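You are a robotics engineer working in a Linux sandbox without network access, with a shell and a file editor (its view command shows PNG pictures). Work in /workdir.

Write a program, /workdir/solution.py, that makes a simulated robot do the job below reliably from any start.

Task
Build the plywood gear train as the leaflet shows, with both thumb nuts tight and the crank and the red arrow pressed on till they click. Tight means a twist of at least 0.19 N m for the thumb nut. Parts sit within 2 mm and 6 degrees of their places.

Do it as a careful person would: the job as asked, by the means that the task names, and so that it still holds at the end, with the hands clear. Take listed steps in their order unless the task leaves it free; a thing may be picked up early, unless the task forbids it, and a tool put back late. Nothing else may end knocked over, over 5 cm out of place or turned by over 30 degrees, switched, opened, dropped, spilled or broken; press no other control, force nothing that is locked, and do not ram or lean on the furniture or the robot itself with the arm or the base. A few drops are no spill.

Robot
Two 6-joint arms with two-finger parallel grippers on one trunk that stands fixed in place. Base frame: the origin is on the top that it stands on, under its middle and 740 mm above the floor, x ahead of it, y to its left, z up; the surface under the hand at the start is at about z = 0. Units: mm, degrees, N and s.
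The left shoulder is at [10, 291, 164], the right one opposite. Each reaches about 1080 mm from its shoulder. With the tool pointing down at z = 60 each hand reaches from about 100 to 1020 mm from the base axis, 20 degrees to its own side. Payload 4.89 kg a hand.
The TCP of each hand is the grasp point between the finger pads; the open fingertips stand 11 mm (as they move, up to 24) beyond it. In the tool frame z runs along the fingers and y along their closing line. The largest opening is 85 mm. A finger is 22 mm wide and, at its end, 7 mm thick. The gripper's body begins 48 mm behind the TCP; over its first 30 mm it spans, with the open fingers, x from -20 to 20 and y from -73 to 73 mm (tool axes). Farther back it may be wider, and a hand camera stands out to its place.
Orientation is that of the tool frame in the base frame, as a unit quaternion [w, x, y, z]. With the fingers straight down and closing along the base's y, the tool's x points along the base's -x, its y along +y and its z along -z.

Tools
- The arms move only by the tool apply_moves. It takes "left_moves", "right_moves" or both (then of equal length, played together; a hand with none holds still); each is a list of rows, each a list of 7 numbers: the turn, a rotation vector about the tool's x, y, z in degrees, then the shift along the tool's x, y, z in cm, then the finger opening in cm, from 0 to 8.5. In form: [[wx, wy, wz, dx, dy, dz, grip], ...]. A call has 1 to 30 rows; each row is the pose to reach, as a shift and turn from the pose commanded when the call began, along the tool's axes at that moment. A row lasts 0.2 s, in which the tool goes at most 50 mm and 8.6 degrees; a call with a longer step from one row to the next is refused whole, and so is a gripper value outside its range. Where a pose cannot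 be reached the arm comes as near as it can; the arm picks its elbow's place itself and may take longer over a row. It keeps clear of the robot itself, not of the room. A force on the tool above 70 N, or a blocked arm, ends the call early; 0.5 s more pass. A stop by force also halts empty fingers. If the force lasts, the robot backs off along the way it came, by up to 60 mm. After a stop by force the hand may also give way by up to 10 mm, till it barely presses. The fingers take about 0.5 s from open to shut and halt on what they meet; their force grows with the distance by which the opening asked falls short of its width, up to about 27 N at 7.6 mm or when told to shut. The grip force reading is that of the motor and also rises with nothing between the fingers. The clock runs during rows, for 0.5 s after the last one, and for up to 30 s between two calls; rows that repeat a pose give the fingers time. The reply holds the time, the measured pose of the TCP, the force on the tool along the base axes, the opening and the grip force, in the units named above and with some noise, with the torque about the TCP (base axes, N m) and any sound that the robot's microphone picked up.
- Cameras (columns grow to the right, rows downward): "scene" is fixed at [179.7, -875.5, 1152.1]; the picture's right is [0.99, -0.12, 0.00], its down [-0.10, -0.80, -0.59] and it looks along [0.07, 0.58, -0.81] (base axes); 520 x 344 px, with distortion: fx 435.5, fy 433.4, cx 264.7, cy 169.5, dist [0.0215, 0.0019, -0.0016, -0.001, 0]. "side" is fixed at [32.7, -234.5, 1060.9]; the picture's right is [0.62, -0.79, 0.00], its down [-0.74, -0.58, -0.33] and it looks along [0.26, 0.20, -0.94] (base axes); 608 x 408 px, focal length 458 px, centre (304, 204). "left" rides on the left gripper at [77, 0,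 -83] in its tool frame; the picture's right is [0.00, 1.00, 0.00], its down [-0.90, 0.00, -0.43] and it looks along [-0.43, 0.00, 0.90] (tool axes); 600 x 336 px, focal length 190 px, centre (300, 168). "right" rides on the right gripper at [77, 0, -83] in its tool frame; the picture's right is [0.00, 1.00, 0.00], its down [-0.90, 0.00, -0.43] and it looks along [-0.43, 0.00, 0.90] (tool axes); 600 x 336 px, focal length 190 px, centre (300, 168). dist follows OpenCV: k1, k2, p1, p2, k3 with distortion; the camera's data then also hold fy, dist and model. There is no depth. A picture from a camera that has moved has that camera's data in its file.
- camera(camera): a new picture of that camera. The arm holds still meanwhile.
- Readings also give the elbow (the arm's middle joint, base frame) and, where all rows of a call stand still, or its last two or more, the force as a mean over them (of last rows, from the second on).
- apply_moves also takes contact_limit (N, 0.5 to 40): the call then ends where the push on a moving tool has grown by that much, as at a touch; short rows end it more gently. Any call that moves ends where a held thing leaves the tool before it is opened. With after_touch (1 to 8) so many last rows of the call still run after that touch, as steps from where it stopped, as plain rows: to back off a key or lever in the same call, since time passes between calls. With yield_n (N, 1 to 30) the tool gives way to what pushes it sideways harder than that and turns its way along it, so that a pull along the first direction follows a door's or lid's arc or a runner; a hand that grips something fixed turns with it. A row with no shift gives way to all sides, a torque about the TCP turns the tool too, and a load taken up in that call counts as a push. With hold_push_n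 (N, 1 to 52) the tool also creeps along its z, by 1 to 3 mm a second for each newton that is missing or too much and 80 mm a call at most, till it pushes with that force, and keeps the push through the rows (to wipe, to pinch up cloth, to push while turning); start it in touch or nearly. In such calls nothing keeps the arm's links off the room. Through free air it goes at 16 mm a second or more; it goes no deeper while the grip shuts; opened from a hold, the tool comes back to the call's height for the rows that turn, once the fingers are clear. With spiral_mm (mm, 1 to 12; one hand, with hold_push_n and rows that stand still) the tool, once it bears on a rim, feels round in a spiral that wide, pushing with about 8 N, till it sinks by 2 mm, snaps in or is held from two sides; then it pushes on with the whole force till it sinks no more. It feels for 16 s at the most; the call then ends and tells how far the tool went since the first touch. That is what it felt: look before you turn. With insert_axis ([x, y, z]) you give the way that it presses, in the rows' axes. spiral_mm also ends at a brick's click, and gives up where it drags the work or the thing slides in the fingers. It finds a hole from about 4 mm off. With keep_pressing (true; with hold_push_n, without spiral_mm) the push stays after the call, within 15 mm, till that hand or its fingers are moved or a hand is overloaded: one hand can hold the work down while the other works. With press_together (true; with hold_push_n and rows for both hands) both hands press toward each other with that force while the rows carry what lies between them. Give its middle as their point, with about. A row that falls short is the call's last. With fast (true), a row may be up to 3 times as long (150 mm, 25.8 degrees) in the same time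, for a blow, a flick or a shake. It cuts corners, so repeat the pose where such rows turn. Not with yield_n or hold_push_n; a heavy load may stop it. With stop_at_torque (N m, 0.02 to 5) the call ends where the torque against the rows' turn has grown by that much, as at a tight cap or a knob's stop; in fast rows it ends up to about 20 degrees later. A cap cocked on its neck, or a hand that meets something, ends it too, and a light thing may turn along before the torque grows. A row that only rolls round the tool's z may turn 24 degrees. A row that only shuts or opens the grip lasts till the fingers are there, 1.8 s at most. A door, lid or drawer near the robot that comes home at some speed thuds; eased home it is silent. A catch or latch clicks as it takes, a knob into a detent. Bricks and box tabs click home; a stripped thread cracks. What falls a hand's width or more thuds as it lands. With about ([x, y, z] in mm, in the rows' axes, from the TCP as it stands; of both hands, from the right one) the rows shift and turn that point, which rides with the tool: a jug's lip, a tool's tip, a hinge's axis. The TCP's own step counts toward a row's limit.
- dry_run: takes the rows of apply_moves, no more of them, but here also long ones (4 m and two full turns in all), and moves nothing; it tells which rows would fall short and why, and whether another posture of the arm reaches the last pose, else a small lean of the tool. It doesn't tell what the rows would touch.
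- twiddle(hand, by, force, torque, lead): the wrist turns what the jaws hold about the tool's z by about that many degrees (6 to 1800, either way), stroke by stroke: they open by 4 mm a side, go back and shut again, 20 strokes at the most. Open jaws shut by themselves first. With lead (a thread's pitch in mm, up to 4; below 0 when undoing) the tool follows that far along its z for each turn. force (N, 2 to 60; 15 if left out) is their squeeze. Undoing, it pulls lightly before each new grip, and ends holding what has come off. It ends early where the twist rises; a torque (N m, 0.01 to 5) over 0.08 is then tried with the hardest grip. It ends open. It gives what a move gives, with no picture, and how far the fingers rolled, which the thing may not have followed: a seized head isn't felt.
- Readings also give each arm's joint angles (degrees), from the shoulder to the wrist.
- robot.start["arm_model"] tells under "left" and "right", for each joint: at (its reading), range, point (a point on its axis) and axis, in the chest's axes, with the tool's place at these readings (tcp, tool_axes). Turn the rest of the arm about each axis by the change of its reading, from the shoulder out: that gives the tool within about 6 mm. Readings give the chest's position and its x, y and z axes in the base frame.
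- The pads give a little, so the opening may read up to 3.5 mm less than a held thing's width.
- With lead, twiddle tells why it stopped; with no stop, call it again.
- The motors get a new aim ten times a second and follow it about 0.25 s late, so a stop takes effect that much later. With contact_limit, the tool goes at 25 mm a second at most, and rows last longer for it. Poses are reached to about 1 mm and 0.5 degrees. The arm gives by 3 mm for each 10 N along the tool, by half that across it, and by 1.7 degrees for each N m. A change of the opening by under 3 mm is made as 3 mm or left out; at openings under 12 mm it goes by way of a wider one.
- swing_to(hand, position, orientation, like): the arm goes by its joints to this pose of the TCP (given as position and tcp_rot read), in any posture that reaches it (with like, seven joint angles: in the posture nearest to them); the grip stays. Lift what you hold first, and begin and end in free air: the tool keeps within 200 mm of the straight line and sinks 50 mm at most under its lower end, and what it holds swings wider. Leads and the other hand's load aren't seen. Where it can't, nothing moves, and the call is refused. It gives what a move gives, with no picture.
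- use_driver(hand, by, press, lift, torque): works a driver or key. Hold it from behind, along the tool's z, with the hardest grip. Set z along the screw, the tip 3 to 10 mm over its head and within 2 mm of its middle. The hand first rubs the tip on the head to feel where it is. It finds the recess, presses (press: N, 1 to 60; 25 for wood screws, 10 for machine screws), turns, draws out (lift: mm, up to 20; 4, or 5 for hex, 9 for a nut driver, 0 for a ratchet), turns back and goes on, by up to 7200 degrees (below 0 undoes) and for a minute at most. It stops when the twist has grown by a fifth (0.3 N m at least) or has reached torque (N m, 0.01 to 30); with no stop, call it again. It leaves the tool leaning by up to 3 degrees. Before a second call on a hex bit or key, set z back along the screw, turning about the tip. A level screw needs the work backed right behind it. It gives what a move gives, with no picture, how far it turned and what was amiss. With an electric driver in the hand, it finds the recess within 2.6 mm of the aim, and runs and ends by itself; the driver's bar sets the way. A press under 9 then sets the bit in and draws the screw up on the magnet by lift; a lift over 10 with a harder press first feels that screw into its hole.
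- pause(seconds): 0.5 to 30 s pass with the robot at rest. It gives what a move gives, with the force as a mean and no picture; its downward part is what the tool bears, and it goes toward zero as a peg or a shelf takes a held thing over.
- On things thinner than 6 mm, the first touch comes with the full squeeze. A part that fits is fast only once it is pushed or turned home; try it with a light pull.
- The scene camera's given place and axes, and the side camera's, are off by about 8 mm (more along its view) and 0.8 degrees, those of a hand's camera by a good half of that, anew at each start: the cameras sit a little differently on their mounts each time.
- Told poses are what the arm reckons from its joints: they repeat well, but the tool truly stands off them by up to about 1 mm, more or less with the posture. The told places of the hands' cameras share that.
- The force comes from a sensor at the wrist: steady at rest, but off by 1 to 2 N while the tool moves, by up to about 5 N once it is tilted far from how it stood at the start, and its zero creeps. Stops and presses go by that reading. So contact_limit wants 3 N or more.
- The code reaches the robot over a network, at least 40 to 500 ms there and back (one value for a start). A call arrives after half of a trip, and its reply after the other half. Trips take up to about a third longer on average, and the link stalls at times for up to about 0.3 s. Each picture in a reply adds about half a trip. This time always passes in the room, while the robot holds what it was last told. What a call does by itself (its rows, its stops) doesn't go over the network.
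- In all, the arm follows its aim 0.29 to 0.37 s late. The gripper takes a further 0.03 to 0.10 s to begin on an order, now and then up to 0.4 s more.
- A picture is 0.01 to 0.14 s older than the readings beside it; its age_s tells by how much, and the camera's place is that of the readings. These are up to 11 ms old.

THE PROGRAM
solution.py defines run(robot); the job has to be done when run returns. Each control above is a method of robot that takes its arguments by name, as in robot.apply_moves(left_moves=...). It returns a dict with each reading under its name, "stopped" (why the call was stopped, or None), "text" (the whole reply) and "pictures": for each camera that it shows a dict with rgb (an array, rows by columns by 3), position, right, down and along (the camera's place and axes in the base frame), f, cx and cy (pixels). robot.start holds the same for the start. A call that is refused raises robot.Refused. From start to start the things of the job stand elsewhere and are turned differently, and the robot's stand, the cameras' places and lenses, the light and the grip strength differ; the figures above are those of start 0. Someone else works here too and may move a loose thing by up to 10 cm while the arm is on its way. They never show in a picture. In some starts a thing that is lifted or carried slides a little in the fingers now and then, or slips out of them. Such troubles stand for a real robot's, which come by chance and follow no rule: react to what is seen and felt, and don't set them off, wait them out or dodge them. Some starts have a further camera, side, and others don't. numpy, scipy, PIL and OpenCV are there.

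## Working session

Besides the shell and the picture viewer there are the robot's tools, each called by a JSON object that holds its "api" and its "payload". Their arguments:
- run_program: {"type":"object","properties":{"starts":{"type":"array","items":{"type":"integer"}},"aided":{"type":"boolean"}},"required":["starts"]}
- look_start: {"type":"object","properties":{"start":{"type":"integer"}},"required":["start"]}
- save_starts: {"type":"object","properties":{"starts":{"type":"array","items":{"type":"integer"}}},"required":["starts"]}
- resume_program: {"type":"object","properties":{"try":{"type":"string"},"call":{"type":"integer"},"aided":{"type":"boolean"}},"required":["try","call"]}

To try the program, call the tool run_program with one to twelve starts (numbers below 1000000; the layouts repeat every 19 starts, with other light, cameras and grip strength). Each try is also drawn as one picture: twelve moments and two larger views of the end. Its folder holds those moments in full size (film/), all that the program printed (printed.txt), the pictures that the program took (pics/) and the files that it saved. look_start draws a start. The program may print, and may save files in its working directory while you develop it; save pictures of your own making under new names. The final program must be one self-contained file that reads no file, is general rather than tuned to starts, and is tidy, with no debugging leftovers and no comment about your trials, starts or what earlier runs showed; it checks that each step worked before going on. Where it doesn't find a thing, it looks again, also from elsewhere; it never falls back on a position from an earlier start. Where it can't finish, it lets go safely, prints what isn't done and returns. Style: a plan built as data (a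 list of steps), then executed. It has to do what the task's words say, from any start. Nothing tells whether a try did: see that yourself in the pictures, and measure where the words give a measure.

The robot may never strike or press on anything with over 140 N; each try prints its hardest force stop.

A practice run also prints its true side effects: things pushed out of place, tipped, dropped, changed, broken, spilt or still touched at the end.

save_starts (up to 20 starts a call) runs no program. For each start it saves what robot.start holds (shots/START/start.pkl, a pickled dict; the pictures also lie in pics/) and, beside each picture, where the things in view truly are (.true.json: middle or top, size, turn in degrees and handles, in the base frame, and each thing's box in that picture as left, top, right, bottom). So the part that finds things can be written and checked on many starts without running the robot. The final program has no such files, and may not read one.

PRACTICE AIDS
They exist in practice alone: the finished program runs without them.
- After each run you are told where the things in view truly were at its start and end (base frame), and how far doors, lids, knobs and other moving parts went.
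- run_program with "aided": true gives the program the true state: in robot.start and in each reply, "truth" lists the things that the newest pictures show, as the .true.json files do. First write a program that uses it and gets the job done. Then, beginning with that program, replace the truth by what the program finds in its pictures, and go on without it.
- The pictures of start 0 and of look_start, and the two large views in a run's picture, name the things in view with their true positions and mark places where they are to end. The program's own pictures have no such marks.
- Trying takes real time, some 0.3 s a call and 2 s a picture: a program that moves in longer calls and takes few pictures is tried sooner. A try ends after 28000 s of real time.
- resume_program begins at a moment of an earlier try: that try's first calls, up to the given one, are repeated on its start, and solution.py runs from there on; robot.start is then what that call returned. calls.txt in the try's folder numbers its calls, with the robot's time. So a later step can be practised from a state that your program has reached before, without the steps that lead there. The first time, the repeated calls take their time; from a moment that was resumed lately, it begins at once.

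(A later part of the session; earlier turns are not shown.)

```bash
cd /workdir; cat src/e_rig.py; cat src/g_grasps.py
```

```text
# ----------------------------------------------------------------------------
# Moving the arms among the known things.
# ----------------------------------------------------------------------------

CRUISE = 125.0      # on longer ways, all of the hand and its load stays above this
NO_LOAD = np.zeros((0, 4))
MAST = [cylinder(56, 0, 90), box(-110, 74, -27, 27, 88, 108), box(-300, 25, -25, 25, 100, 1000)]


class Trouble(Exception):
    """Something did not go as planned."""


def straight(start, goal, step=4.0):
    """Poses on the straight way from one pose to another, without the first."""
    way, twist = goal[:3, 3] - start[:3, 3], turn_of(inverse(start) @ goal)
    count = max(1, math.ceil(max(norm(way) / step, norm(twist) / 2.5)))
    return np.array([shift(way * k / count) @ start @ turn(twist * k / count) for k in range(1, count + 1)])


def creeping(*corners):
    """Poses in short steps through the corners that are given."""
    corners = [corner for corner in corners if corner is not None]
    return np.vstack([straight(a, b, 3.2) for a, b in zip(corners, corners[1:])])


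def spaced(start, poses, stride):
    """As few of the poses as make rows of at most that stride."""
    rows, last, previous = [], start, None
    for pose in poses:
        step = inverse(last) @ pose
        if previous is not None and (norm(step[:3, 3]) > stride or norm(turn_of(step)) > 8.2):
            rows.append(previous)
            last = previous
        previous = pose
    return rows + [previous]


def rows_for(arm, poses):
    """One row for each pose. Rows count from the arm's last aim, which its readings only scatter round."""
    return {arm.name + "_moves": [[*map(float, turn_of(step)), *map(float, step[:3, 3] / 10), arm.grip / 10]
                                  for step in inverse(arm.aim) @ poses]}


class Rig:
    """The robot, and what is known of the table."""

    def __init__(self, robot):
        self.robot = robot
        self.arms = [Arm(name, robot.start) for name in ("left", "right")]
        self.things = []
        self.walls = []
        self.snaps = 0

    def other(self, arm):
        return self.arms[arm is self.arms[0]]

    def solids(self, *but):
        feet = [cylinder(70, 0, 235, *arm.root[:2]) for arm in self.arms]
        loose = [solid for thing in self.things if thing not in but for solid in thing.solids()]
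        return MAST + feet + self.walls + loose

    def call(self, control, **arguments):
        try:
            reply = getattr(self.robot, control)(**arguments)
        except self.robot.Refused as refusal:
            raise Trouble(f"the robot refused a move: {refusal}")
        self.snaps += any(sound in str(reply.get("heard")) for sound in ("snap", "click"))
        for arm in self.arms:
            arm.read(reply)
            if arm.load and arm.opening < max(arm.span - 6, 1.2):
                part, arm.load, arm.aim = arm.load, None, arm.pose
                self.let_fall(part, arm.pose @ arm.hold)
                raise Trouble(f"the {part.kind.name} slipped out of the fingers")
        return reply

    def let_fall(self, part, pose):
        """Takes a part to lie on what is beneath that pose."""
        way = straight(pose, shift(0, 0, -pose[2, 3] - part.kind.radius) @ pose, 1.0)
        part.pose = way[np.argmax(solid_gaps(placed(way, part.kind.balls), self.solids(part)) < 0)]

    def in_reach(self, arm, poses):
        """Whether the robot itself finds that it can go through the poses."""
        with contextlib.suppress(self.robot.Refused):
            return "fall short" not in self.robot.dry_run(**rows_for(arm, poses[-30:]))["text"]
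        return True

    def play(self, arm, poses, **options):
        """Moves through the poses, till something stops the hand."""
        for first in range(0, len(poses), 30):
            goals = np.array(poses[first:first + 30])
            reply = self.call("apply_moves", **rows_for(arm, goals), **options)
            aim = goals[-1]
            if reply["stopped"]:
                line = np.vstack([straight(a, b, 0.1) for a, b in zip([arm.aim, *goals], goals)])
                aim = line[np.linalg.norm(line[:, :3, 3] - arm.pose[:3, 3], axis=1).argmin()]
            miss = inverse(aim) @ arm.pose
            lost = "hold_push_n" in options or norm(miss[:3, 3]) > 2.5 or norm(turn_of(miss)) > 2
            trust = 1 if lost else 0.4 if options else 0.15
            arm.aim = rigid(aim @ nudge(trust * np.r_[miss[:3, 3], turn_of(miss)]))
            arm.caution += 4 * ("robot's body" in reply["text"])
            if reply["stopped"] or "out of reach" in reply["text"]:
                break
        return reply

    def follow(self, arm, poses, stride=44.0):
        """Moves through free air. Returns whether the hand got to the last pose."""
        reply = self.play(arm, spaced(arm.aim, poses, stride))
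        if reply["stopped"]:
            raise Trouble(f"the {arm.name} hand met something on its way")
        miss = inverse(arm.pose) @ poses[-1]
        return norm(miss[:3, 3]) < 8 and norm(turn_of(miss)) < 3

    def glide(self, arm, goal, stride=25.0, via=None):
        if not self.follow(arm, creeping(arm.aim, via, goal), stride):
            raise Trouble(f"the {arm.name} hand did not arrive")

    def feel(self, arm, goal, limit, via=None):
        """Goes slowly toward the goal. Returns whether it met something on the way."""
        met = bool(self.play(arm, creeping(arm.aim, via, goal), contact_limit=limit)["stopped"])
        if not met and norm(arm.pose[:3, 3] - goal[:3, 3]) > 6:
            raise Trouble(f"the {arm.name} hand did not arrive")
        return met

    def set_grip(self, arm, opening):
        arm.grip = float(np.clip(opening, 0, OPEN))
        self.play(arm, [arm.aim])

    def gaps(self, arm, poses, opening, solids, load=NO_LOAD, daring=0, parked=False):
        """For each pose, the room around the hand and its load; below zero where the arm can't take it."""
        gaps = solid_gaps(placed(poses, np.vstack([hand_balls(opening), load])), solids)
        return np.where(arm.reaches(poses, load, self.other(arm).balls(parked), solids, daring), gaps, -1000.0)

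    def routes(self, arm, goal, load):
        """Ways to the goal, the shortest first: straight; up, over and down; by the arm's front, turning there;
        and the same at some distance from the arm's foot."""
        ends = np.array([arm.pose, goal])
        start, end = arm.wrist_coordinates(ends)
        hanging = np.vstack([hand_balls(arm.opening)[:56], load])[:, :3]
        lowest = min(apply(pose, hanging)[:, 2].min() for pose in ends)
        cruise = CRUISE + TOOL_LENGTH + np.linalg.norm(hanging, axis=1)[hanging[:, 2] > 0].max()
        if lowest > CRUISE or norm(goal[:2, 3] - arm.pose[:2, 3]) < 90:
            yield self.sweep(arm, [start, end], False)
        options = itertools.product((0, 350, 420), (False, True), (0, 60, 130, 210), (False, True))
        for least, detour, rise, curved in options:
            height, above = max(start[2], end[2], cruise) + rise, []
            for place in (start, end):
                away = place[:2] - arm.root[:2]
                above.append(np.r_[arm.root[:2] + unit(away) * max(norm(away), least), height, place[3:]])
            turning = [np.r_[arm.front[:2], place[2:]] for place in above if detour]
            yield self.sweep(arm, [start, above[0], *turning, above[1], end], curved)

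    @staticmethod
    def sweep(arm, corners, curved):
        """Tool poses along wrist coordinates; a curved way keeps its distance from the arm's foot."""
        way = []
        for a, b in zip(corners, corners[1:]):
            share = np.linspace(0, 1, 2 + int(norm(b[:3] - a[:3]) / 11 + np.abs(b[3:] - a[3:]).sum() / 2))[1:, None]
            leg = a + (b - a) * share
            if curved:
                p, q = (complex(*(place[:2] - arm.root[:2])) for place in (a, b))
                arc = p * (q / p) ** share[:, 0]
                leg[:, :2] = arm.root[:2] + np.column_stack([arc.real, arc.imag])
            way.append(leg)
        return arm.poses_at(np.vstack(way))

    def route(self, arm, goal):
        """A clear way to the goal, or None."""
        load = placed(arm.hold[None], arm.load.kind.balls)[0] if arm.load else NO_LOAD
        solids = self.solids(arm.load)
        here, there = self.gaps(arm, np.array([arm.pose, goal]), arm.opening, solids, load)
        if there < 0:
            return None
        for way in self.routes(arm, goal, load):
            gaps = self.gaps(arm, way, arm.opening, solids, load)
            gone, left = (np.linalg.norm(way[:, :3, 3] - pose[:3, 3], axis=1) for pose in (arm.pose, goal))
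            needed = np.minimum(15, np.minimum(np.where(gone < 130, here, 15), np.where(left < 130, there, 15)) - 1)
            if (gaps >= needed).all() and gaps[-1] >= 0:
                return way
        return None

    def go(self, arm, goal):
        """Travels to the goal if there is a clear way. Returns whether the hand got there."""
        for _ in range(3):
            way = self.route(arm, goal)
            if way is None:
                break
            if self.follow(arm, way):
                return True
        return False

    def travel(self, arm, goal):
        if not self.go(arm, goal):
            raise Trouble(f"there is no clear way for the {arm.name} hand")


# ----------------------------------------------------------------------------
# Choosing a grasp that serves both where a part lies and where it is to go.
# ----------------------------------------------------------------------------

APPROACH = 90.0     # a hand stops this far before a part, to look
SPARE = 1.4         # the least room for the fingertips
GOOD_GRASP = 1.1    # a part with no grasp of this worth is first set down elsewhere
SLACKS = (16, 8, 5)     # how much wider than a part the fingers are as they come
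RELEASE = 10.0      # the fingers open by this much to let go
DROPS = (0, 3, 9)   # how far above the table a part may be let go


@functools.cache
def grasps(kind, handle):
    """Tool poses in the kind's frame in which the pads bear on the handle, how well they do, and a number
    that those of one direction share. They are sorted by that number, the best first."""
    tip, (low, high) = tip_reach(handle.width), handle.zone
    axis = np.outer(np.linspace(low, high, 60), Z)
    levels = [(low + high) / 2] if high - low < 24 else np.arange(low + 10, high - 5, 10)
    tools, worth, groups = [], [], []
    for pitch, level, depth, aside in itertools.product(range(-180, 180, 10), levels,
                                                        (1, 2, 3, 4.5, 6, 9, 13), range(-15, 16, 3)):
        tool = pointing_down(level * Z, 90, pitch) @ shift(aside, 0, depth - tip)
        x, _, z = apply(inverse(tool), axis).T
        bearing = ((np.abs(x) < 10.2) & (z < tip - 1.2) & (z > tip - 36)).mean() * (high - low)
        if bearing > 2.5:
            tools.append(tool)
            worth.append(min(bearing, 22) / min(high - low, 22) + depth / 100 - abs(aside) / 40)
            groups.append(pitch)
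    found = []
    for closing in handle.closings:
        turned = handle.frame @ turn(closing * Z) @ np.array(tools)
        free = solid_gaps(placed(turned, hand_balls(handle.width + 4)), kind.shape.solids, table=False) > 0.9
        found.append((turned[free], np.array(worth)[free], np.array(groups)[free] + 360 * closing))
    tools, worth, groups = map(np.concatenate, zip(*found))
    order = np.lexsort((-worth, groups))
    return tools[order], worth[order], groups[order]


def ranks(groups):
    """The place of each of these sorted numbers among its equals."""
    return np.arange(len(groups)) - np.searchsorted(groups, groups)


def settling_turns(kind, tilt):
    """Turns with that tilt from which the kind falls upright when it is let go."""
    volumes = [solid.half.prod() for solid in kind.shape.solids]
    hull = kind.hull - np.average([solid.pose[:3, 3] for solid in kind.shape.solids], 0, volumes)
    turns = []
    for way in range(0, 360 if tilt else 1, 45):
        heights = [-apply(turn(angle * toward(way)), hull)[:, 2].min() for angle in (tilt + 5, tilt + 6)]
        if not tilt or heights[1] > heights[0]:
            turns += [turn(yaw * Z) @ turn(tilt * toward(way)) for yaw in range(0, 360, 30 if tilt else 15)]
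    turns += [pose @ turn(180 * X) for pose in turns if kind.reversible]
    return np.reshape(turns, (-1, 4, 4))[:, :3, :3]


def lean_of(tools):
    return np.degrees(np.arccos(np.clip(-tools[..., 2, 2], -1, 1)))


def backed(tools, distance, upward=False):
    """The tool poses drawn back: straight up, or between that and their own axes."""
    tools = tools.copy()
    tools[..., :3, 3] += distance * (Z if upward else unit(Z - tools[..., :3, 2]))
    return tools


@dataclass
class Picks:
    """Grasps by which an arm can take a part by one handle, coming with the fingers that far open."""
    arm: Arm
    width: float
    opening: float
    grasps: np.ndarray
    worth: np.ndarray
    drops: tuple


@dataclass
class Move:
    """A way to take a part and a pose to bring it to."""
    arm: Arm
    width: float
    opening: float
    grasp: np.ndarray
    goal: np.ndarray
    worth: float
    direct: bool = False    # whether the goal is the part's seat
    via: np.ndarray = None  # the tool's pose from which it goes straight to the part


class Planner(Bench):
    """Works out how to take parts, and where to set them down between two grasps."""

    def __init__(self, robot):
        super().__init__(robot)
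        self.daring = 0     # how much nearer than usual a hand may come to its own arm
        self.barred = []    # tool poses that the robot has found to be out of reach

    def room(self, arm, tools, shut, opening, solids, own=(), upward=False):
        """How much room the hand has on its way to each pose and as it shuts there; 0 if too little."""
        room = np.where(lean_of(tools) < 72, 6.0, 0)
        stages = [(0, shut, solids)] + [(back, opening, [*solids, *own]) for back in (0, APPROACH, 6, 16, 30, 55)]
        for back, width, obstacles in stages:
            left = np.flatnonzero(room)
            if len(left):
                poses = backed(tools[left], back, upward)
                if width == opening and back in (0, APPROACH, 30):
                    gaps = self.gaps(arm, poses, width, obstacles, daring=self.daring * (back < APPROACH), parked=True)
                else:
                    gaps = solid_gaps(placed(poses, hand_balls(width)), obstacles)
                room[left] = np.where(gaps < SPARE, 0, np.minimum(room[left], gaps + 2.5 * (back == 0)))
        return room

    def picks(self, arm, part, thorough=False):
        """The ways for the arm to take the part as it lies, with the fingers wide open first.
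        A thorough search tries every handle, every grasp, a still narrower opening and a higher release."""
        solids = near(self.solids(part), part.middle, 450)
        floor = Search([], self.others(part)).floor(None, part.middle[None])[0]
        handles, slacks = (part.kind.handles, SLACKS) if thorough else (part.kind.handles[:1], SLACKS[:2])
        for slack, handle in itertools.product(slacks, handles):
            grasp, worth, groups = grasps(part.kind, handle)
            tools, opening = part.pose @ grasp, handle.width + slack
            tips = tools[:, 2, 3] + tools[:, 2, 2] * tip_reach(handle.width)
            tips -= np.abs(tools[:, 2, :2]) @ (11, handle.width / 2 + 7)
            keep = np.flatnonzero((lean_of(tools) < 72) & (tips > floor + SPARE))
            keep = keep if thorough else keep[np.isin(ranks(groups[keep]), (0, 1, 3, 7))]
            for shunned, unlike in ((self.failed, 0.35), (self.barred, 0.06)):
                for tool in shunned:
                    keep = keep[np.abs(tools[keep] - tool).max(1) @ (1, 1, 1, 0.01) > unlike]
            room, upward = np.zeros(len(tools)), self.on_base(part)
            for some in np.array_split(keep, 1 + len(keep) // 1000):
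                room[some] = self.room(arm, tools[some], handle.width, opening, solids, part.solids(), upward)
            keep = np.flatnonzero(room)
            keep = keep[ranks(groups[keep]) < 4]
            if len(keep):
                worth = worth[keep] - (lean_of(tools[keep]) / 60) ** 2 + room[keep] / 10
                yield Picks(arm, handle.width, opening, grasp[keep], worth, DROPS if thorough else DROPS[:2])

    def options(self, arm, part, thorough):
        """The picks; those of a thorough search are sorted by their worth and their room."""
        options = list(self.picks(arm, part, thorough))
        if thorough:
            options.sort(key=lambda picks: picks.width - picks.opening - 20 * picks.worth.max())
        return options

    def best_pair(self, part, picks, goals, worth):
        """The best of the picks and goals that go together, given the worth of each pair; or None."""
        solids, best = self.solids(part), None
        order = np.argsort(-worth, axis=None)[:min(3000, np.isfinite(worth).sum())]
        for first in range(0, len(order), 300):
            i, j = np.unravel_index(order[first:first + 300], worth.shape)
            if best and worth[i[0], j[0]] + 0.6 < best.worth + 0.15:
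                break
            tools = goals[j] @ picks.grasps[i]
            room = self.room(picks.arm, tools, picks.width, picks.width + RELEASE, solids, upward=True)
            total = np.where(room > 0, worth[i, j] + room / 10, -np.inf)
            k = total.argmax()
            if room[k] and (not best or total[k] > best.worth):
                best = Move(picks.arm, picks.width, picks.opening, picks.grasps[i[k]], goals[j[k]], total[k])
        return best

    def direct_move(self, arm, part, seat):
        """The best way to bring the part to its seat in one grasp, or None."""
        goals = seat @ part.kind.twins
        for picks in self.picks(arm, part):
            tools = goals[None, :, :3, :3] @ picks.grasps[:, None, :3, :3]
            lean, askew = lean_of(tools), np.abs(tools[..., 1] @ seat[:3, 0])
            worth = np.where(lean < 46, picks.worth[:, None] - (lean / 50) ** 2 - 0.4 * askew, -np.inf)
            move = self.best_pair(part, picks, goals, worth)
            if move:
                move.direct = True
                return move
        return None

    def free_spots(self, arm, part):
        """Level places with room for the part, the handiest first."""
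        grid = np.array([(x, arm.side * y, 0.0) for y in range(60, 520, 15) for x in range(200, 480, 15)])
        search = Search([], self.others(part))
        reach = part.kind.radius
        floors = search.floor(part.kind, grid[:, None] + np.column_stack([circle(reach + 12), np.zeros(24)]))
        grid[:, 2] = floors[:, 0]
        standing = [solid for solid in self.solids(part) if solid.pose[2, 3] + solid.half[2] > BOARD_TOP + 0.1
                    or solid.half[0] < 100]
        room = np.min([solid.distance(grid + 8 * Z) for solid in standing], 0) - reach
        cost = np.linalg.norm((grid - arm.front - 30 * X)[:, :2], axis=1) / 10 - np.minimum(room, 60)
        cost[(np.ptp(floors, axis=1) > 0) | (room < 18)] = np.inf
        spots = []
        for k in np.argsort(cost)[:np.isfinite(cost).sum()]:
            if len(spots) < 5 and all(norm(grid[k] - spot) > 50 for spot in spots):
                spots.append(grid[k])
        return spots

    def setting_down(self, part, options, turn_sets):
        """For each set of turns in order: the best way to set the part down in the open in one of them."""
        kind, search = part.kind, Search([], self.others(part))
        spots = self.free_spots(options[0].arm, part) if options else []
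        for turns in turn_sets:
            for drop, picks, spot in itertools.product(DROPS, options, spots if len(turns) else ()):
                tools = turns[None] @ picks.grasps[:, None, :3, :3]
                lean, rolled = lean_of(tools), np.abs(tools[..., 2, 1])
                allowed = (lean < 66) & (rolled < 0.4) & (drop in picks.drops)
                goals = shift(drop * Z) @ search.resting(kind, turns, kind.middle, spot[:2])
                worth = np.where(allowed, picks.worth[:, None] - (lean / 60) ** 2, -np.inf)
                move = self.best_pair(part, picks, goals, worth)
                if move:
                    yield move
                    break

    def righting_move(self, arm, part, thorough=False):
        """A way to set the part down upright, or so nearly that it settles upright; or None."""
        turn_sets = (settling_turns(part.kind, tilt) for tilt in (0, 15, 30, 45, 60, 68))
        return next(self.setting_down(part, self.options(arm, part, thorough), turn_sets), None)

    def clearing_moves(self, arm, part, thorough=False):
        """Ways to set the part down in the open, as it lies or on its side."""
        stances = [part.pose[None], turn(90 * X) @ part.kind.twins][:1 + (not part.kind.period)]
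        turn_sets = [(turn(yaw * Z) @ stance)[:, :3, :3] for stance in stances for yaw in range(0, 360, 30)]
        return self.setting_down(part, self.options(arm, part, thorough), turn_sets)

    def preparing_move(self, arm, part, thorough=False):
        """A way to set the part down so that it can then be righted, or None."""
        lying = part.pose
        for move in self.clearing_moves(arm, part, thorough):
            part.pose = move.goal
            helps = self.righting_move(arm, part, thorough)
            part.pose = lying
            if helps:
                return move
        return None

    def best_move(self, part, seat):
        """The best way to bring the part to its seat, or else to a place from where it can be; or None."""
        arm, other = self.arms_by_distance(part.middle)
        direct = self.direct_move(arm, part, seat) or self.direct_move(other, part, seat)
        if direct and direct.worth > GOOD_GRASP:
            return direct
        interim = self.righting_move(arm, part) or self.righting_move(other, part)
        if direct and not (interim and interim.worth > direct.worth):
            return direct
        return interim or self.preparing_move(arm, part)

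    def moves(self, part, seat):
        """Moves, or None, from ever wider searches: with the hand closer to its own arm, by any handle,
        and at last to any place in the open."""
        for self.daring in (0, 3, 6, 9, 12):
            yield self.best_move(part, seat)
        arms = self.arms_by_distance(part.middle)
        for search, self.daring, arm in itertools.product((self.righting_move, self.preparing_move), (0, 9), arms):
            yield search(arm, part, True)
        for arm in arms:
            moves = list(self.clearing_moves(arm, part, True))
            yield random.choice(moves or [None])

    def choose_move(self, part, seat):
        for move in filter(None, self.moves(part, seat)):
            return move
        raise Trouble(f"neither hand can take the {part.kind.name} where it lies")
```

```bash
cd /workdir; cat src/f_bench.py; cat dev/x4.py; cat dev/rv.py; cat dev/spy.py
```

```text
# ----------------------------------------------------------------------------
# Finding the things on the table and keeping track of them.
# ----------------------------------------------------------------------------

KIT = (BRIDGE, OUTPUT_GEAR, DOUBLE_GEAR, DOUBLE_GEAR, PINION, ARROW, CRANK,
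       NUT, NUT, SLEEVE, SLEEVE, SHORT_SPACER, TALL_SPACER)
FOUND = 0.3         # how sure a find has to be at the first try,
LIKELY = 0.5        # and how sure to need no second look
STILL_THERE = 0.33  # the share of the base's edges that has to be where it is expected
CLOSE = 190.0       # how far the camera is from a thing that it studies
LEANS = (0, 10, -10, 20, -20, 30, -30)
STEEP_LAST = (-20, -10, 0, 10, 20, 30)


def around(place, reach):
    return place[0] - reach, place[0] + reach, place[1] - reach, place[1] + reach


def room_walls(left, leaflet):
    """The wall on the left, and the one behind the leaflet with its window sill."""
    return [box(-500, 900, left, left + 50, 0, 1500), box(leaflet.pose[0, 3] + 150, 1000, -1200, 1200, 0, 1500)]


def read_square(gear, views, solids):
    """A gear looks alike from tooth to tooth; its square tells which tooth is which. Returns its pose."""
    spins = [gear.pose @ turn(spin * Z) for spin in range(0, 180, TOOTH[gear.kind])]
    up, spread = shift(0, 0, gear.kind.height - SQUARE.height), (0.5, 0.5, 0.3, 0.01, 0.01, 0.01)
    supports = [fit(SQUARE, pose @ up, views, solids, spread, (1.5, 1, 0.7))[1] for pose in spins]
    return spins[int(np.argmax(supports))] if max(supports) > 0.12 else gear.pose


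class Bench(Rig):
    """The robot with its eyes."""

    def __init__(self, robot):
        super().__init__(robot)
        self.base, self.base_lost = None, False
        self.left = self.arms[0].root[1] + 170
        self.fitted = {}
        self.failed = []    # tool poses in which a grasp did not work
        self.enough = FOUND     # how sure a find has to be now
        self.ranges = itertools.cycle((250, 330, 200))

    def picture(self, arm):
        self.call("pause", seconds=0.5)
        return View(self.robot.camera(camera=arm.name)["pictures"][arm.name], arm, self.other(arm))

    def park(self, arm):
        if norm(arm.pose[:3, 3] - arm.home[:3, 3]) > 10:
            self.travel(arm, arm.home)

    def look_at(self, arm, target, distance, swing=0, leans=LEANS, slack=180):
        """A picture of the target with the camera swung round the hand by about that much, or None."""
        side = arm.facing + swing
        options = sorted(itertools.product(leans, range(-slack, slack + 1, 30)),
                         key=lambda option: leans.index(option[0]) + abs(option[1]) / 45)
        poses = np.array([pointing_down((0, 0, 0), side + more, lean) for lean, more in options])
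        poses[:, :3, 3] = target - (poses @ arm.mount @ np.r_[unit((0, -0.2, 1)) * distance, 1])[:, :3]
        for pose in poses[self.gaps(arm, poses, arm.opening, self.solids(arm.load)) > 15][:12]:
            if self.go(arm, pose):
                return self.picture(arm)
        return None

    def overview(self, x):
        """A picture from high up by each hand."""
        waiting = list(self.arms)
        for arm in self.arms * 2:
            if arm in waiting and self.go(arm, pointing_down((x, arm.front[1], 340), 180)):
                waiting.remove(arm)
        return [self.picture(arm) for arm in self.arms]

    def find_base(self):
        """Finds the base, the leaflet behind it and the wall on the left."""
        for arm in self.arms:
            self.glide(arm, shift(0, 0, max(0, 340 - arm.pose[2, 3])) @ arm.pose, 44)
        self.walls = [box(400, 800, -900, 900, 0, 280)]
        views = []
        for x in (330, 400, 260):
            views += self.overview(x)
            for view in views[:2]:
                view.arm.cast = colour_cast(view)
            search = Search(views, [])
            self.base, sure = search.find(BASE)
            if sure > 0.4:
                search.add(self.base)
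                leaflet, sure = search.find(LEAFLET, (400, 640, -400, 500))
                if sure > 0.4:
                    self.things = [self.base, leaflet]
                    self.left = left_edge(views) or self.left
                    self.walls = room_walls(self.left, leaflet)
                    self.arms[0].home[1, 3] = min(self.arms[0].home[1, 3], self.left - 210)
                    return views
        raise Trouble("the base and the leaflet are not to be seen")

    def scan(self, arm, distance=280):
        """Pictures of the arm's half of the table."""
        self.park(self.other(arm))
        places = ((210, 160), (400, 160), (400, 330), (400, 500), (210, 500), (210, 330))
        views = [self.look_at(arm, (x, self.left - 690 + y * arm.side, 10), distance,
                              -90 * arm.side - arm.facing, (10, 0, 20, -10)) for x, y in places]
        return [view for view in views if view]

    def circle_base(self, arm, distance):
        """Pictures of the base from four sides."""
        self.park(self.other(arm))
        target, sides = self.base.pose[:3, 3] + PLATE_TOP * Z, (90, 180, 270, 0)
        views = [self.look_at(arm, target, distance, side * arm.side - arm.facing, slack=30) for side in sides]
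        return [view for view in views if view]

    def survey(self):
        """Finds how the cameras sit on the hands, and where everything is."""
        for distance in (230, 200, 260):
            far, close, views = self.find_base(), [], []
            for arm in self.arms:
                close += self.circle_base(arm, distance)
                views += self.scan(arm)
            self.base.pose, support = calibrate(self.arms, self.base.pose, close, far[-2:])
            if support > 0.3:
                self.take_stock(far + close + views)
                return self.turn_cradle()
        raise Trouble("the cameras show the base too poorly")

    def take_stock(self, views):
        """Finds the boards, and the parts that are not yet fitted."""
        self.things = [thing for thing in self.things if thing.kind not in KIT] + list(self.fitted.values())
        search = Search(views, self.things)
        boards = sorted((kind for kind in BOARDS if not self.loose(kind)), key=lambda kind: -search.find(kind)[1])
        for kind in (*boards, *KIT):
            thing, sure = search.find(kind) if self.missing(kind) else (None, 0)
            if sure > self.enough:
                search.add(thing)
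                self.things.append(thing)

    def turn_cradle(self):
        """The bridge plate lies on the side of its board that has the cradle."""
        for board, bridge in itertools.product(self.loose(BRIDGE_BOARD), self.loose(BRIDGE)):
            if apply(inverse(board.pose), bridge.middle)[1] < 0:
                board.pose = board.pose @ turn(180 * Z)

    def loose(self, kind):
        return [thing for thing in self.things if thing.kind is kind and thing not in self.fitted.values()]

    def missing(self, kind):
        return sum(thing.kind is kind for thing in self.things) < (*BOARDS, *KIT).count(kind)

    def others(self, thing):
        return [other for other in self.things if other is not thing and other not in (arm.load for arm in self.arms)]

    def on_base(self, part):
        return self.base.solids()[0].distance(part.middle * (1, 1, 0)) < 0

    def spot(self, thing, views, reach):
        """Looks for the thing in the pictures, that far round its place: on the table, else on the base, else on
        what is built there. Returns how sure the find is; among the base's many edges it counts for less."""
        built = [part for part in self.fitted.values() if part.kind is not thing.kind]
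        best, surest = thing.pose, 0.0
        for beneath in ([], [self.base], [self.base, *built])[:2 + bool(built)]:
            search, doubt = Search(views, self.others(thing), beneath), 0.12 * bool(beneath)
            pose, sure = search.polish(thing.kind, thing.pose, views)
            if sure < PLAIN:
                found, surer = search.find(thing.kind, around(thing.middle, reach))
                if surer > sure + 0.03:
                    pose, sure = found.pose, surer
            if sure - doubt > surest:
                best, surest = pose, sure - doubt
            if surest > LIKELY:
                break
        if surest > self.enough:
            thing.pose = best
        return surest

    def nearest_arm(self, place):
        return self.arms_by_distance(place)[0]

    def arms_by_distance(self, place):
        return self.arms[::-1] if place[1] < 0 else self.arms

    def look_round(self, arm, target, distance=120):
        """Close pictures of the target from three sides."""
        self.park(self.other(arm))
        views = []
        for swing in (0, 70, 70):
            tries = (self.look_at(arm, target, distance + more, swing, STEEP_LAST) for more in (0, 50, 110))
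            views += itertools.islice(filter(None, tries), 1)
        return views

    def study(self, thing):
        """Looks closely at a loose thing, and all round if it is gone. Returns the pictures that show it."""
        views, swings = [], [120, 120, 0]
        distance, swing = CLOSE, 0
        for _ in range(7):
            before = thing.middle
            arm = self.nearest_arm(before)
            self.park(self.other(arm))
            view = self.look_at(arm, before, distance + thing.kind.radius / 2, swing, STEEP_LAST if views else LEANS)
            views += [view] if view else []
            sure = self.spot(thing, views, 140) if view else 0
            if sure > self.enough and distance == CLOSE and norm(thing.middle - before) < 30:
                views = self.walk_round(arm, thing, view, sure)
                if views:
                    return views
                break
            if sure < self.enough and not swings:
                break
            distance, swing = (CLOSE, 0) if sure > self.enough else (300, swings.pop())
        self.things.remove(thing)
        raise Trouble(f"the {thing.kind.name} is no longer where it was")

    def walk_round(self, arm, thing, first, sure):
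        """Looks from other sides too where a find is in doubt, lies askew, or has a square or a collar to be read.
        Returns the pictures; none if they tell against the find."""
        kind = thing.kind
        plain = sure > LIKELY and off_level(thing.pose) < 4 and not self.on_base(thing) and not self.failed
        if plain and kind not in (*TOOTH, NUT):
            return [first]
        target = apply(thing.pose, (kind.height - 8) * Z) if kind in TOOTH and plain else thing.middle
        views = [first, *self.look_round(arm, target, max(120, 1.6 * kind.radius))]
        if not plain and self.spot(thing, views, 40) < 0.8 * self.enough:
            return []
        solids, level = self.solids(thing), off_level(thing.pose) < 4
        starts = [thing.pose, thing.pose @ about(kind.middle, 180 * X)][:1 + (kind is NUT)]
        fits = [fit(kind, start, views, solids, FLAT if level else FREE, (2, 1.5, 1, 1)) for start in starts]
        thing.pose, _ = max(fits, key=lambda result: result[1])
        if self.on_base(thing):
            thing.pose, _ = fit(kind, thing.pose, views, solids, FREE, (2, 1.5, 1, 1))
        if kind in TOOTH:
            thing.pose = read_square(thing, views, solids)
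        return views

    def hunt(self, kind):
        """The loose things of the kind; where one is missing, the whole table and the base are searched again."""
        if self.missing(kind):
            distance = next(self.ranges)
            views = [view for arm in self.arms for view in self.scan(arm, distance)]
            views += self.circle_base(self.nearest_arm(self.base.middle), distance - 30)
            self.take_stock(views)
            stray = Thing(kind, self.base.pose)
            if self.missing(kind) and self.spot(stray, views, 180) > self.enough:
                self.things.append(stray)
        if not self.loose(kind):
            raise Trouble(f"no {kind.name} is to be seen")
        return self.loose(kind)

    def refit_base(self, view):
        """Fits the base anew and moves the parts on it along. Returns whether it is seen in its place.
        Its long edges also fit where it is off lengthwise, so other places along it are tried too."""
        level = flat(*self.base.pose[:2, 3], 0, yaw_of(self.base.pose))
        fits = [fit(BASE, level @ shift(x, 0, 0), [view], self.solids(self.base), FLAT, (5, 3, 2, 1.5, 1, 1))
                for x in (0, -5, 5, -10, 10)]
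        pose, support = max(fits, key=lambda result: result[1] + 0.06 * (result is fits[0]))
        if support > STILL_THERE:
            self.move_base(pose)
        return support > STILL_THERE

    def check_base(self, views):
        """Gives up the try unless one of the pictures shows the base in its place."""
        self.base_lost = not any(map(self.refit_base, reversed(views)))
        if self.base_lost:
            raise Trouble("the base is not to be seen in its place")

    def find_base_again(self):
        views = self.circle_base(self.nearest_arm(self.base.middle), next(self.ranges) + 60)
        known = [thing for thing in self.others(self.base) if thing not in self.fitted.values()]
        base, sure = Search(views, known).find(BASE, around(self.base.middle, 160))
        if sure > FOUND:
            self.move_base(base.pose)
        self.check_base(views)

    def move_base(self, pose):
        change = pose @ inverse(self.base.pose)
        for thing in (self.base, *self.fitted.values()):
            thing.pose = rigid(change @ thing.pose)
exec(open('/workdir/dev/rv.py').read())
np.set_printoptions(precision=2,suppress=True,linewidth=200)
for name,n in(('031_start202',150),('031_start203',244),('030_start135',279),('028_start124',342),('030_start132',222),('027_start111',189),('030_start149',254),('031_start211',265),('028_start124',706),('030_start145',813),('031_start201',145)):
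    r=Run(name)
    if n not in r.meta: n=min(k for k in r.meta if k>n and r.meta[k]['tag'][-1]=='line_up')
    v=r.view(n); arm=v.arm; kind=arm.load.kind; expected=v.tool@arm.hold; axes=v.tool@shift(apply(arm.hold,kind.middle))
    t=min([t for t in v.truth if t['name']==kind.name],key=lambda t:norm(t['centre']-apply(expected,kind.middle))); print(name,n,kind.name,'exp',apply(expected,kind.middle),'%.0f %.0f'%(yaw_of(expected),tilt_of(expected)),'true',t['centre'],t['yaw'],t['tilt'],v.tag[-2:])
    out=[]
    for s in range(-40,41,5):
        p,u=fit(kind,expected@turn(s*Z),[v],(),IN_HAND,axes=axes); sq=fit(SQUARE,p@shift(0,0,kind.height-SQUARE.height),[v],(),(.5,.5,.3,.01,.01,.01),(1.5,1,.7))[1] if kind in TOOTH else 0
        out.append('%d>%.0f:%.2f%s'%(s,wrap(yaw_of(p)-yaw_of(expected)),u,'/%.2f'%sq if sq else ''))
    print('   ',' '.join(out))
# reload the views of a run
exec(open('/workdir/dev/data.py').read())
ALLKINDS={k.name:k for k in(BASE,LEAFLET,GEAR_BOARD,BRIDGE_BOARD,*KIT)}
class Stub:
    class Refused(Exception): pass
    def __init__(s,n): s.start=pickle.load(open(f'/workdir/shots/{n%19}/start.pkl','rb'))
class Run:
    def __init__(s,name):
        s.name=name; s.dir='/workdir/runs/'+name; s.d=pickle.load(open(s.dir+'/spy.pkl','rb')); s.meta={m['n']:m for m in s.d['views']}; s.stub=Stub(int(name.split('start')[1]))
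        s.files=sorted(f for f in glob.glob(s.dir+'/pics/*.png') if ('left' in f or 'right' in f) and not os.path.basename(f).startswith('000'))
        s.files.sort(key=lambda f:int(os.path.basename(f).split('_')[0])); s.files=dict(zip(s.meta,s.files[-len(s.meta):]))
    def bench(s,n):
        st=s.meta[n]['state']; b=Builder(s.stub)
        b.things=[Thing(ALLKINDS[k],np.array(p)) for k,p in st['things']]; b.base=b.things[0] if b.things else None; b.left=st['left']; b.walls=room_walls(b.left,b.things[1]) if b.things else []
        b.fitted={PLAN[i]:b.things[j] for i,j in st['fitted'].items()}
        for a,d in zip(b.arms,st['arms']):
            a.mount,a.cast,a.home,a.grip,a.hold,a.pose,a.opening=d['mount'],d['cast'],d['home'],d['grip'],d['hold'],d['pose'],d['opening']; a.aim=a.pose; a.load=None if d['load'] is None else b.things[d['load']]
        return b
    def view(s,n,b=None):
        m=s.meta[n]; c=s.bench(n); arm=c.arms[m['cam']=='right']; cam=m['tool']@CAMERA_MOUNT
        p=dict(rgb=cv2.imread(s.files[n])[...,::-1].copy(),right=cam[:3,0],down=cam[:3,1],along=cam[:3,2],position=cam[:3,3],f=m['f'],cx=m['centre'][0]+.5,cy=m['centre'][1]+.5)
        v=View(p,arm,c.other(arm)); v.n=n; v.truth=m['truth']; v.tag=m['tag']; v.b=c
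        if b: v.arm=b.arms[m['cam']=='right']
        return v
    def near(s,v,kind,place):
        return min((t for t in v.b.things if t.kind is kind),key=lambda t:norm(t.middle[:2]-place[:2]))
def zoom(v,centre,items=(),k=6,size=240,stretch=False):
    u=v.project(np.array(centre,float)[None])[0]; M=np.array([[k,0,size/2-k*u[0]],[0,k,size/2-k*u[1]]],float)
    im=cv2.warpAffine(v.rgb[...,::-1].copy(),M,(size,size),flags=cv2.INTER_CUBIC)
    if stretch: im=cv2.normalize(im,None,0,255,cv2.NORM_MINMAX)
    for kind,p in items:
        pts,_,off,tr=v.compare(kind,p,[],1)
        if len(pts):
            for q,w in zip(v.project(pts),tr): cv2.circle(im,tuple(np.round(M@[*q,1]).astype(int).tolist()),1,(255,0,255) if w>.2 else (255,255,0),-1)
    return im
# ---- development harness: logs calls, views and beliefs; can resume at a step
import sys,pickle,time,traceback,base64,zlib
np.set_printoptions(precision=2,suppress=True,linewidth=200)
RESUME=None; LIMIT=3200; AFTER=None
#RESUME#
class Spy:
    def __init__(s,robot):
        s.robot=robot; s.start=robot.start; s.Refused=robot.Refused; s.n=0; s.truth=[]; s.views=[]; s.states={}; s.clock=0; s.last=robot.start
    def __getattr__(s,name):
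        def f(**k):
            s.n+=1
            if s.clock>LIMIT: raise RuntimeError('too long')
            try: r=getattr(s.robot,name)(**k)
            except s.Refused as e: print('  #%d %s REFUSED %s'%(s.n,name,e)); raise
            if r.get('truth') is not None and name=='camera': s.truth=r['truth']
            if 'clock' in r and name!='camera': s.clock=r['clock']
            h='left' if 'left_moves' in k or k.get('hand')=='left' else 'right'
            o={a:b for a,b in k.items() if not a.endswith('_moves')}
            extra=' | '.join(l for l in r.get('text','').split('\n') if l and not l.split(':')[0].replace('left_','').replace('right_','') in('clock','position','tcp_rot','force','wrist_torque','width','finger_force','joint angles','elbow','chest position','chest axes','truth','mean force','head pan, tilt') and 'joints allow' not in l)
            if name not in('camera','pause'):
                if h+'_position' in r: print('  #%d %.0fs %s %s%s %s p%s %s w%.1f %s'%(s.n,s.clock,name.replace('apply_moves',''),h[0],len(k.get(h+'_moves',[])),' '.join('%s=%s'%(a[:7],np.round(b,2) if not isinstance(b,str) else b) for a,b in o.items()),np.array(r[h+'_position']),'F%s T%s'%(np.array(r[h+'_force']),np.array(r[h+'_wrist_torque'])) if extra else '',r[h+'_width'],extra[:520]))
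                else: print('  #%d %s %s'%(s.n,name,extra[:200]))
            elif 'sound' in extra: print('  #%d %s'%(s.n,extra[:200]))
            return r
        return f
ALLKINDS={k.name:k for k in(BASE,LEAFLET,GEAR_BOARD,BRIDGE_BOARD,*KIT)}
NAMES={'base':'gear train base','gear board':'gear parts board','bridge board':'bridge parts board','leaflet':'gear train leaflet'}
def vs_truth(spy,kind,pose):
    T=[t for t in spy.truth if t['name']==NAMES.get(kind.name,kind.name)]
    c=apply(pose,kind.middle); txt='%s c%s yaw %.1f tilt %.1f'%(kind.name,c,yaw_of(pose),tilt_of(pose))
    if T:
        t=min(T,key=lambda t:norm(c-t['centre'])); txt+=' ~err%s yaw %.0f tilt %.0f'%(np.round(c-t['centre'],1),t['yaw'],t['tilt'])
    return txt
def state_of(b):
    return dict(things=[(t.kind.name,t.pose.copy()) for t in b.things],fitted={PLAN.index(s):b.things.index(t) for s,t in b.fitted.items() if t in b.things},left=b.left,
        arms=[dict(mount=a.mount.copy(),cast=a.cast,home=a.home.copy(),pose=a.pose.copy(),opening=a.opening,grip=a.grip,hold=a.hold.copy(),origin=a.origin,span=a.span,load=b.things.index(a.load) if a.load in b.things else None) for a in b.arms])
def restore(b,st):
    b.things=[Thing(ALLKINDS[n],np.array(p)) for n,p in st['things']]; b.base=b.things[0] if b.things else None; b.left=st['left']; b.walls=room_walls(b.left,b.things[1])
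    b.fitted={PLAN[i]:b.things[j] for i,j in st['fitted'].items()}
    for a,d in zip(b.arms,st['arms']):
        a.mount,a.cast,a.home,a.grip,a.hold=d['mount'],d['cast'],d['home'],d['grip'],d['hold']; a.origin=d.get('origin'); a.span=d.get('span',0); a.load=None if d['load'] is None else b.things[d['load']]
def wrap_method(cls,name,before=None,after=None):
    old=getattr(cls,name)
    def new(self,*a,**k):
        ctx=before(self,*a,**k) if before else None
        if ctx=='skip': return
        try: r=old(self,*a,**k)
        except Trouble as e:
            if name in('attempt','survey'): print('TROUBLE #%d %s'%(self.robot.n,e))
            raise
        if after: after(self,r,ctx,*a,**k)
        return r
    setattr(cls,name,new)
def hook():
    def pic(b,v,_,arm):
        v.n=b.robot.n; b.robot.views.append(dict(n=v.n,cam=arm.name,tool=v.tool,state=state_of(b),truth=b.robot.truth,tag=[f.name for f in traceback.extract_stack() if f.name not in('new','pic','picture','<module>','run')][-4:],f=v.f,centre=v.centre))
    wrap_method(Bench,'picture',after=pic)
    def pre_survey(b):
        if RESUME: restore(b,RESUME['state']); return 'skip'
    def surveyed(b,r,_):
        print('wall',b.left,[(a.name,(inverse(CAMERA_MOUNT)@a.mount)[:3,3],turn_of(inverse(CAMERA_MOUNT)@a.mount)) for a in b.arms])
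        b.robot.truth=[t for v in b.robot.views for t in v['truth']]
        for t in b.things: print(' found',vs_truth(b.robot,t.kind,t.pose))
    wrap_method(Bench,'survey',pre_survey,surveyed)
    def pre_step(b,step):
        i=PLAN.index(step)
        if RESUME and i<RESUME['step']: return 'skip'
        if STOP is not None and i>=STOP: return 'skip'
        print('=== step',i,step,'call',b.robot.n,'clock',b.robot.clock); b.robot.states.setdefault(i,dict(step=i,call=b.robot.n,state=state_of(b))); sys.stdout.flush()
    def post_step(b,r,_,step):
        t=b.fitted[step]; l=inverse(b.base.pose)@t.pose
        print(' done',r,'local',apply(l,t.kind.middle)-t.kind.middle-(step.x,0,step.z),'spin %.1f'%wrap(yaw_of(l),t.kind.period or 1),vs_truth(b.robot,t.kind,t.pose))
    wrap_method(Builder,'carry_out',pre_step,lambda b,r,c,step:(post_step(b,r,c,step),globals().get('after_step',lambda *a:0)(b,step))); wrap_method(Builder,'attempt')
    wrap_method(Bench,'walk_round',after=lambda b,r,_,arm,t,*a:len(r)!=1 and print(' round',len(r),vs_truth(b.robot,t.kind,t.pose)))
    wrap_method(Bench,'spot',after=lambda b,r,_,t,*a:print(' spot',b.robot.n,'%.2f'%r,vs_truth(b.robot,t.kind,t.pose)))
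    wrap_method(Planner,'choose_move',after=lambda b,r,_,t,*a:print(' move',r.arm.name,'direct' if r.direct else 'interim','lean %.0f/%.0f worth %.2f width %.0f open %.0f daring %d'%(lean_of(t.pose@r.grasp),lean_of(r.goal@r.grasp),r.worth,r.width,r.opening,b.daring),'goal',r.goal[:3,3],'tilt %.0f'%tilt_of(r.goal)))
    def seen(b,r,old,view):
        arm=view.arm; c=arm.load.kind.middle; print(' load',b.robot.n,'sup',np.round(r,2),'d',np.round(apply(arm.hold,c)-apply(old,c),1),np.round(turn_of(arm.hold@inverse(old)),1),vs_truth(b.robot,arm.load.kind,arm.load.pose))
    wrap_method(Handler,'see_load',lambda b,v:[v.arm.hold.copy()],lambda b,r,o,v:seen(b,r,o[0],v))
    wrap_method(Bench,'refit_base',lambda b,*a:[b.base.pose.copy()],lambda b,r,o,*a:print(' base sup',SUP.pop('refit_base',''),'d',(b.base.pose-o[0])[:2,3],'%.2f'%wrap(yaw_of(b.base.pose)-yaw_of(o[0])),vs_truth(b.robot,BASE,b.base.pose).split('~')[-1]))
    wrap_method(Rig,'feel',after=lambda b,r,_,arm,goal,*a,**k:print('   felt',r,'miss',np.round((arm.pose-goal)[:3,3],1),'h %.1f'%b.height(arm.load.kind,arm.pose@arm.hold) if arm.load else ''))
    wrap_method(Builder,'find_on_pin',after=lambda b,r,_,step,t,v:print(' onpin',b.robot.n,r if r is None else '%.1f'%r,vs_truth(b.robot,t.kind,t.pose)))
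    wrap_method(Builder,'read_shaft',after=lambda b,r,_,t:print(' shaft',b.robot.n,vs_truth(b.robot,t.kind,t.pose)))
    wrap_method(Bench,'take_stock',after=lambda b,r,_,v:b.fitted and print(' stock',[(t.kind.name,t.middle.round().tolist()) for t in b.things if t not in b.fitted.values()]))
    global fit
    old_fit=fit
    def fit(*a,**k):
        r=old_fit(*a,**k); who=sys._getframe(1); name=who.f_code.co_name
        if name=='<genexpr>': name=who.f_back.f_code.co_name
        if name in('refit_base','seize','walk_round','find_on_pin','read_square'): SUP.setdefault(name,[]).append(round(r[1],2))
        return r
    def sups(name): return lambda *a:print('   sups',name,SUP.pop(name,''),SUP.pop('read_square',''))
    wrap_method(Bench,'walk_round',after=lambda b,r,*a:len(r)>1 and sups('walk_round')()); wrap_method(Builder,'find_on_pin',after=sups('find_on_pin')); wrap_method(Handler,'seize',after=sups('seize')); wrap_method(Builder,'point',after=lambda b,r,_,step:print(' point',b.robot.n,r,vs_truth(b.robot,step.kind,b.fitted[step].pose),'base yaw %.1f'%yaw_of(b.base.pose)))
    wrap_method(Builder,'read_shaft',after=sups(''))
    wrap_method(Search,'hanging',after=lambda s,r,*a:print(' hanging %.2f'%r[1],r[0][:3,3],'yaw %.0f tilt %.1f'%(yaw_of(r[0]),tilt_of(r[0]))))
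SUP={}
STOP=None
#STOP#
_run=run
def run(robot):
    out=sys.stdout; sys.stdout=open('log.txt','w'); spy=Spy(robot); hook(); t0=time.process_time()
    if RESUME: spy.n=RESUME['call']
    import signal
    def late(*a): raise RuntimeError('too much processor time')
    try: signal.signal(signal.SIGVTALRM,late); signal.setitimer(signal.ITIMER_VIRTUAL,1200)
    except Exception as e: print('no timer',e)
    try: _run(spy)
    except Exception as e: traceback.print_exc(file=sys.stdout); print('EXC',repr(e),file=out)
    finally:
        print('END clock',spy.clock,'cpu %.0f'%(time.process_time()-t0),'MB',__import__('resource').getrusage(0).ru_maxrss//1000); sys.stdout.flush()
        pickle.dump(dict(views=spy.views,states=spy.states),open('spy.pkl','wb'))
        lines=[l.strip() for l in open('log.txt')]
        print([l[4:12] for l in lines if l.startswith('=== step')][-1:],[l[8:70] for l in lines if l.startswith('TROUBLE')][:9],[l[:60] for l in lines if l.startswith(('END','Stopped','The gear'))],file=out)
```

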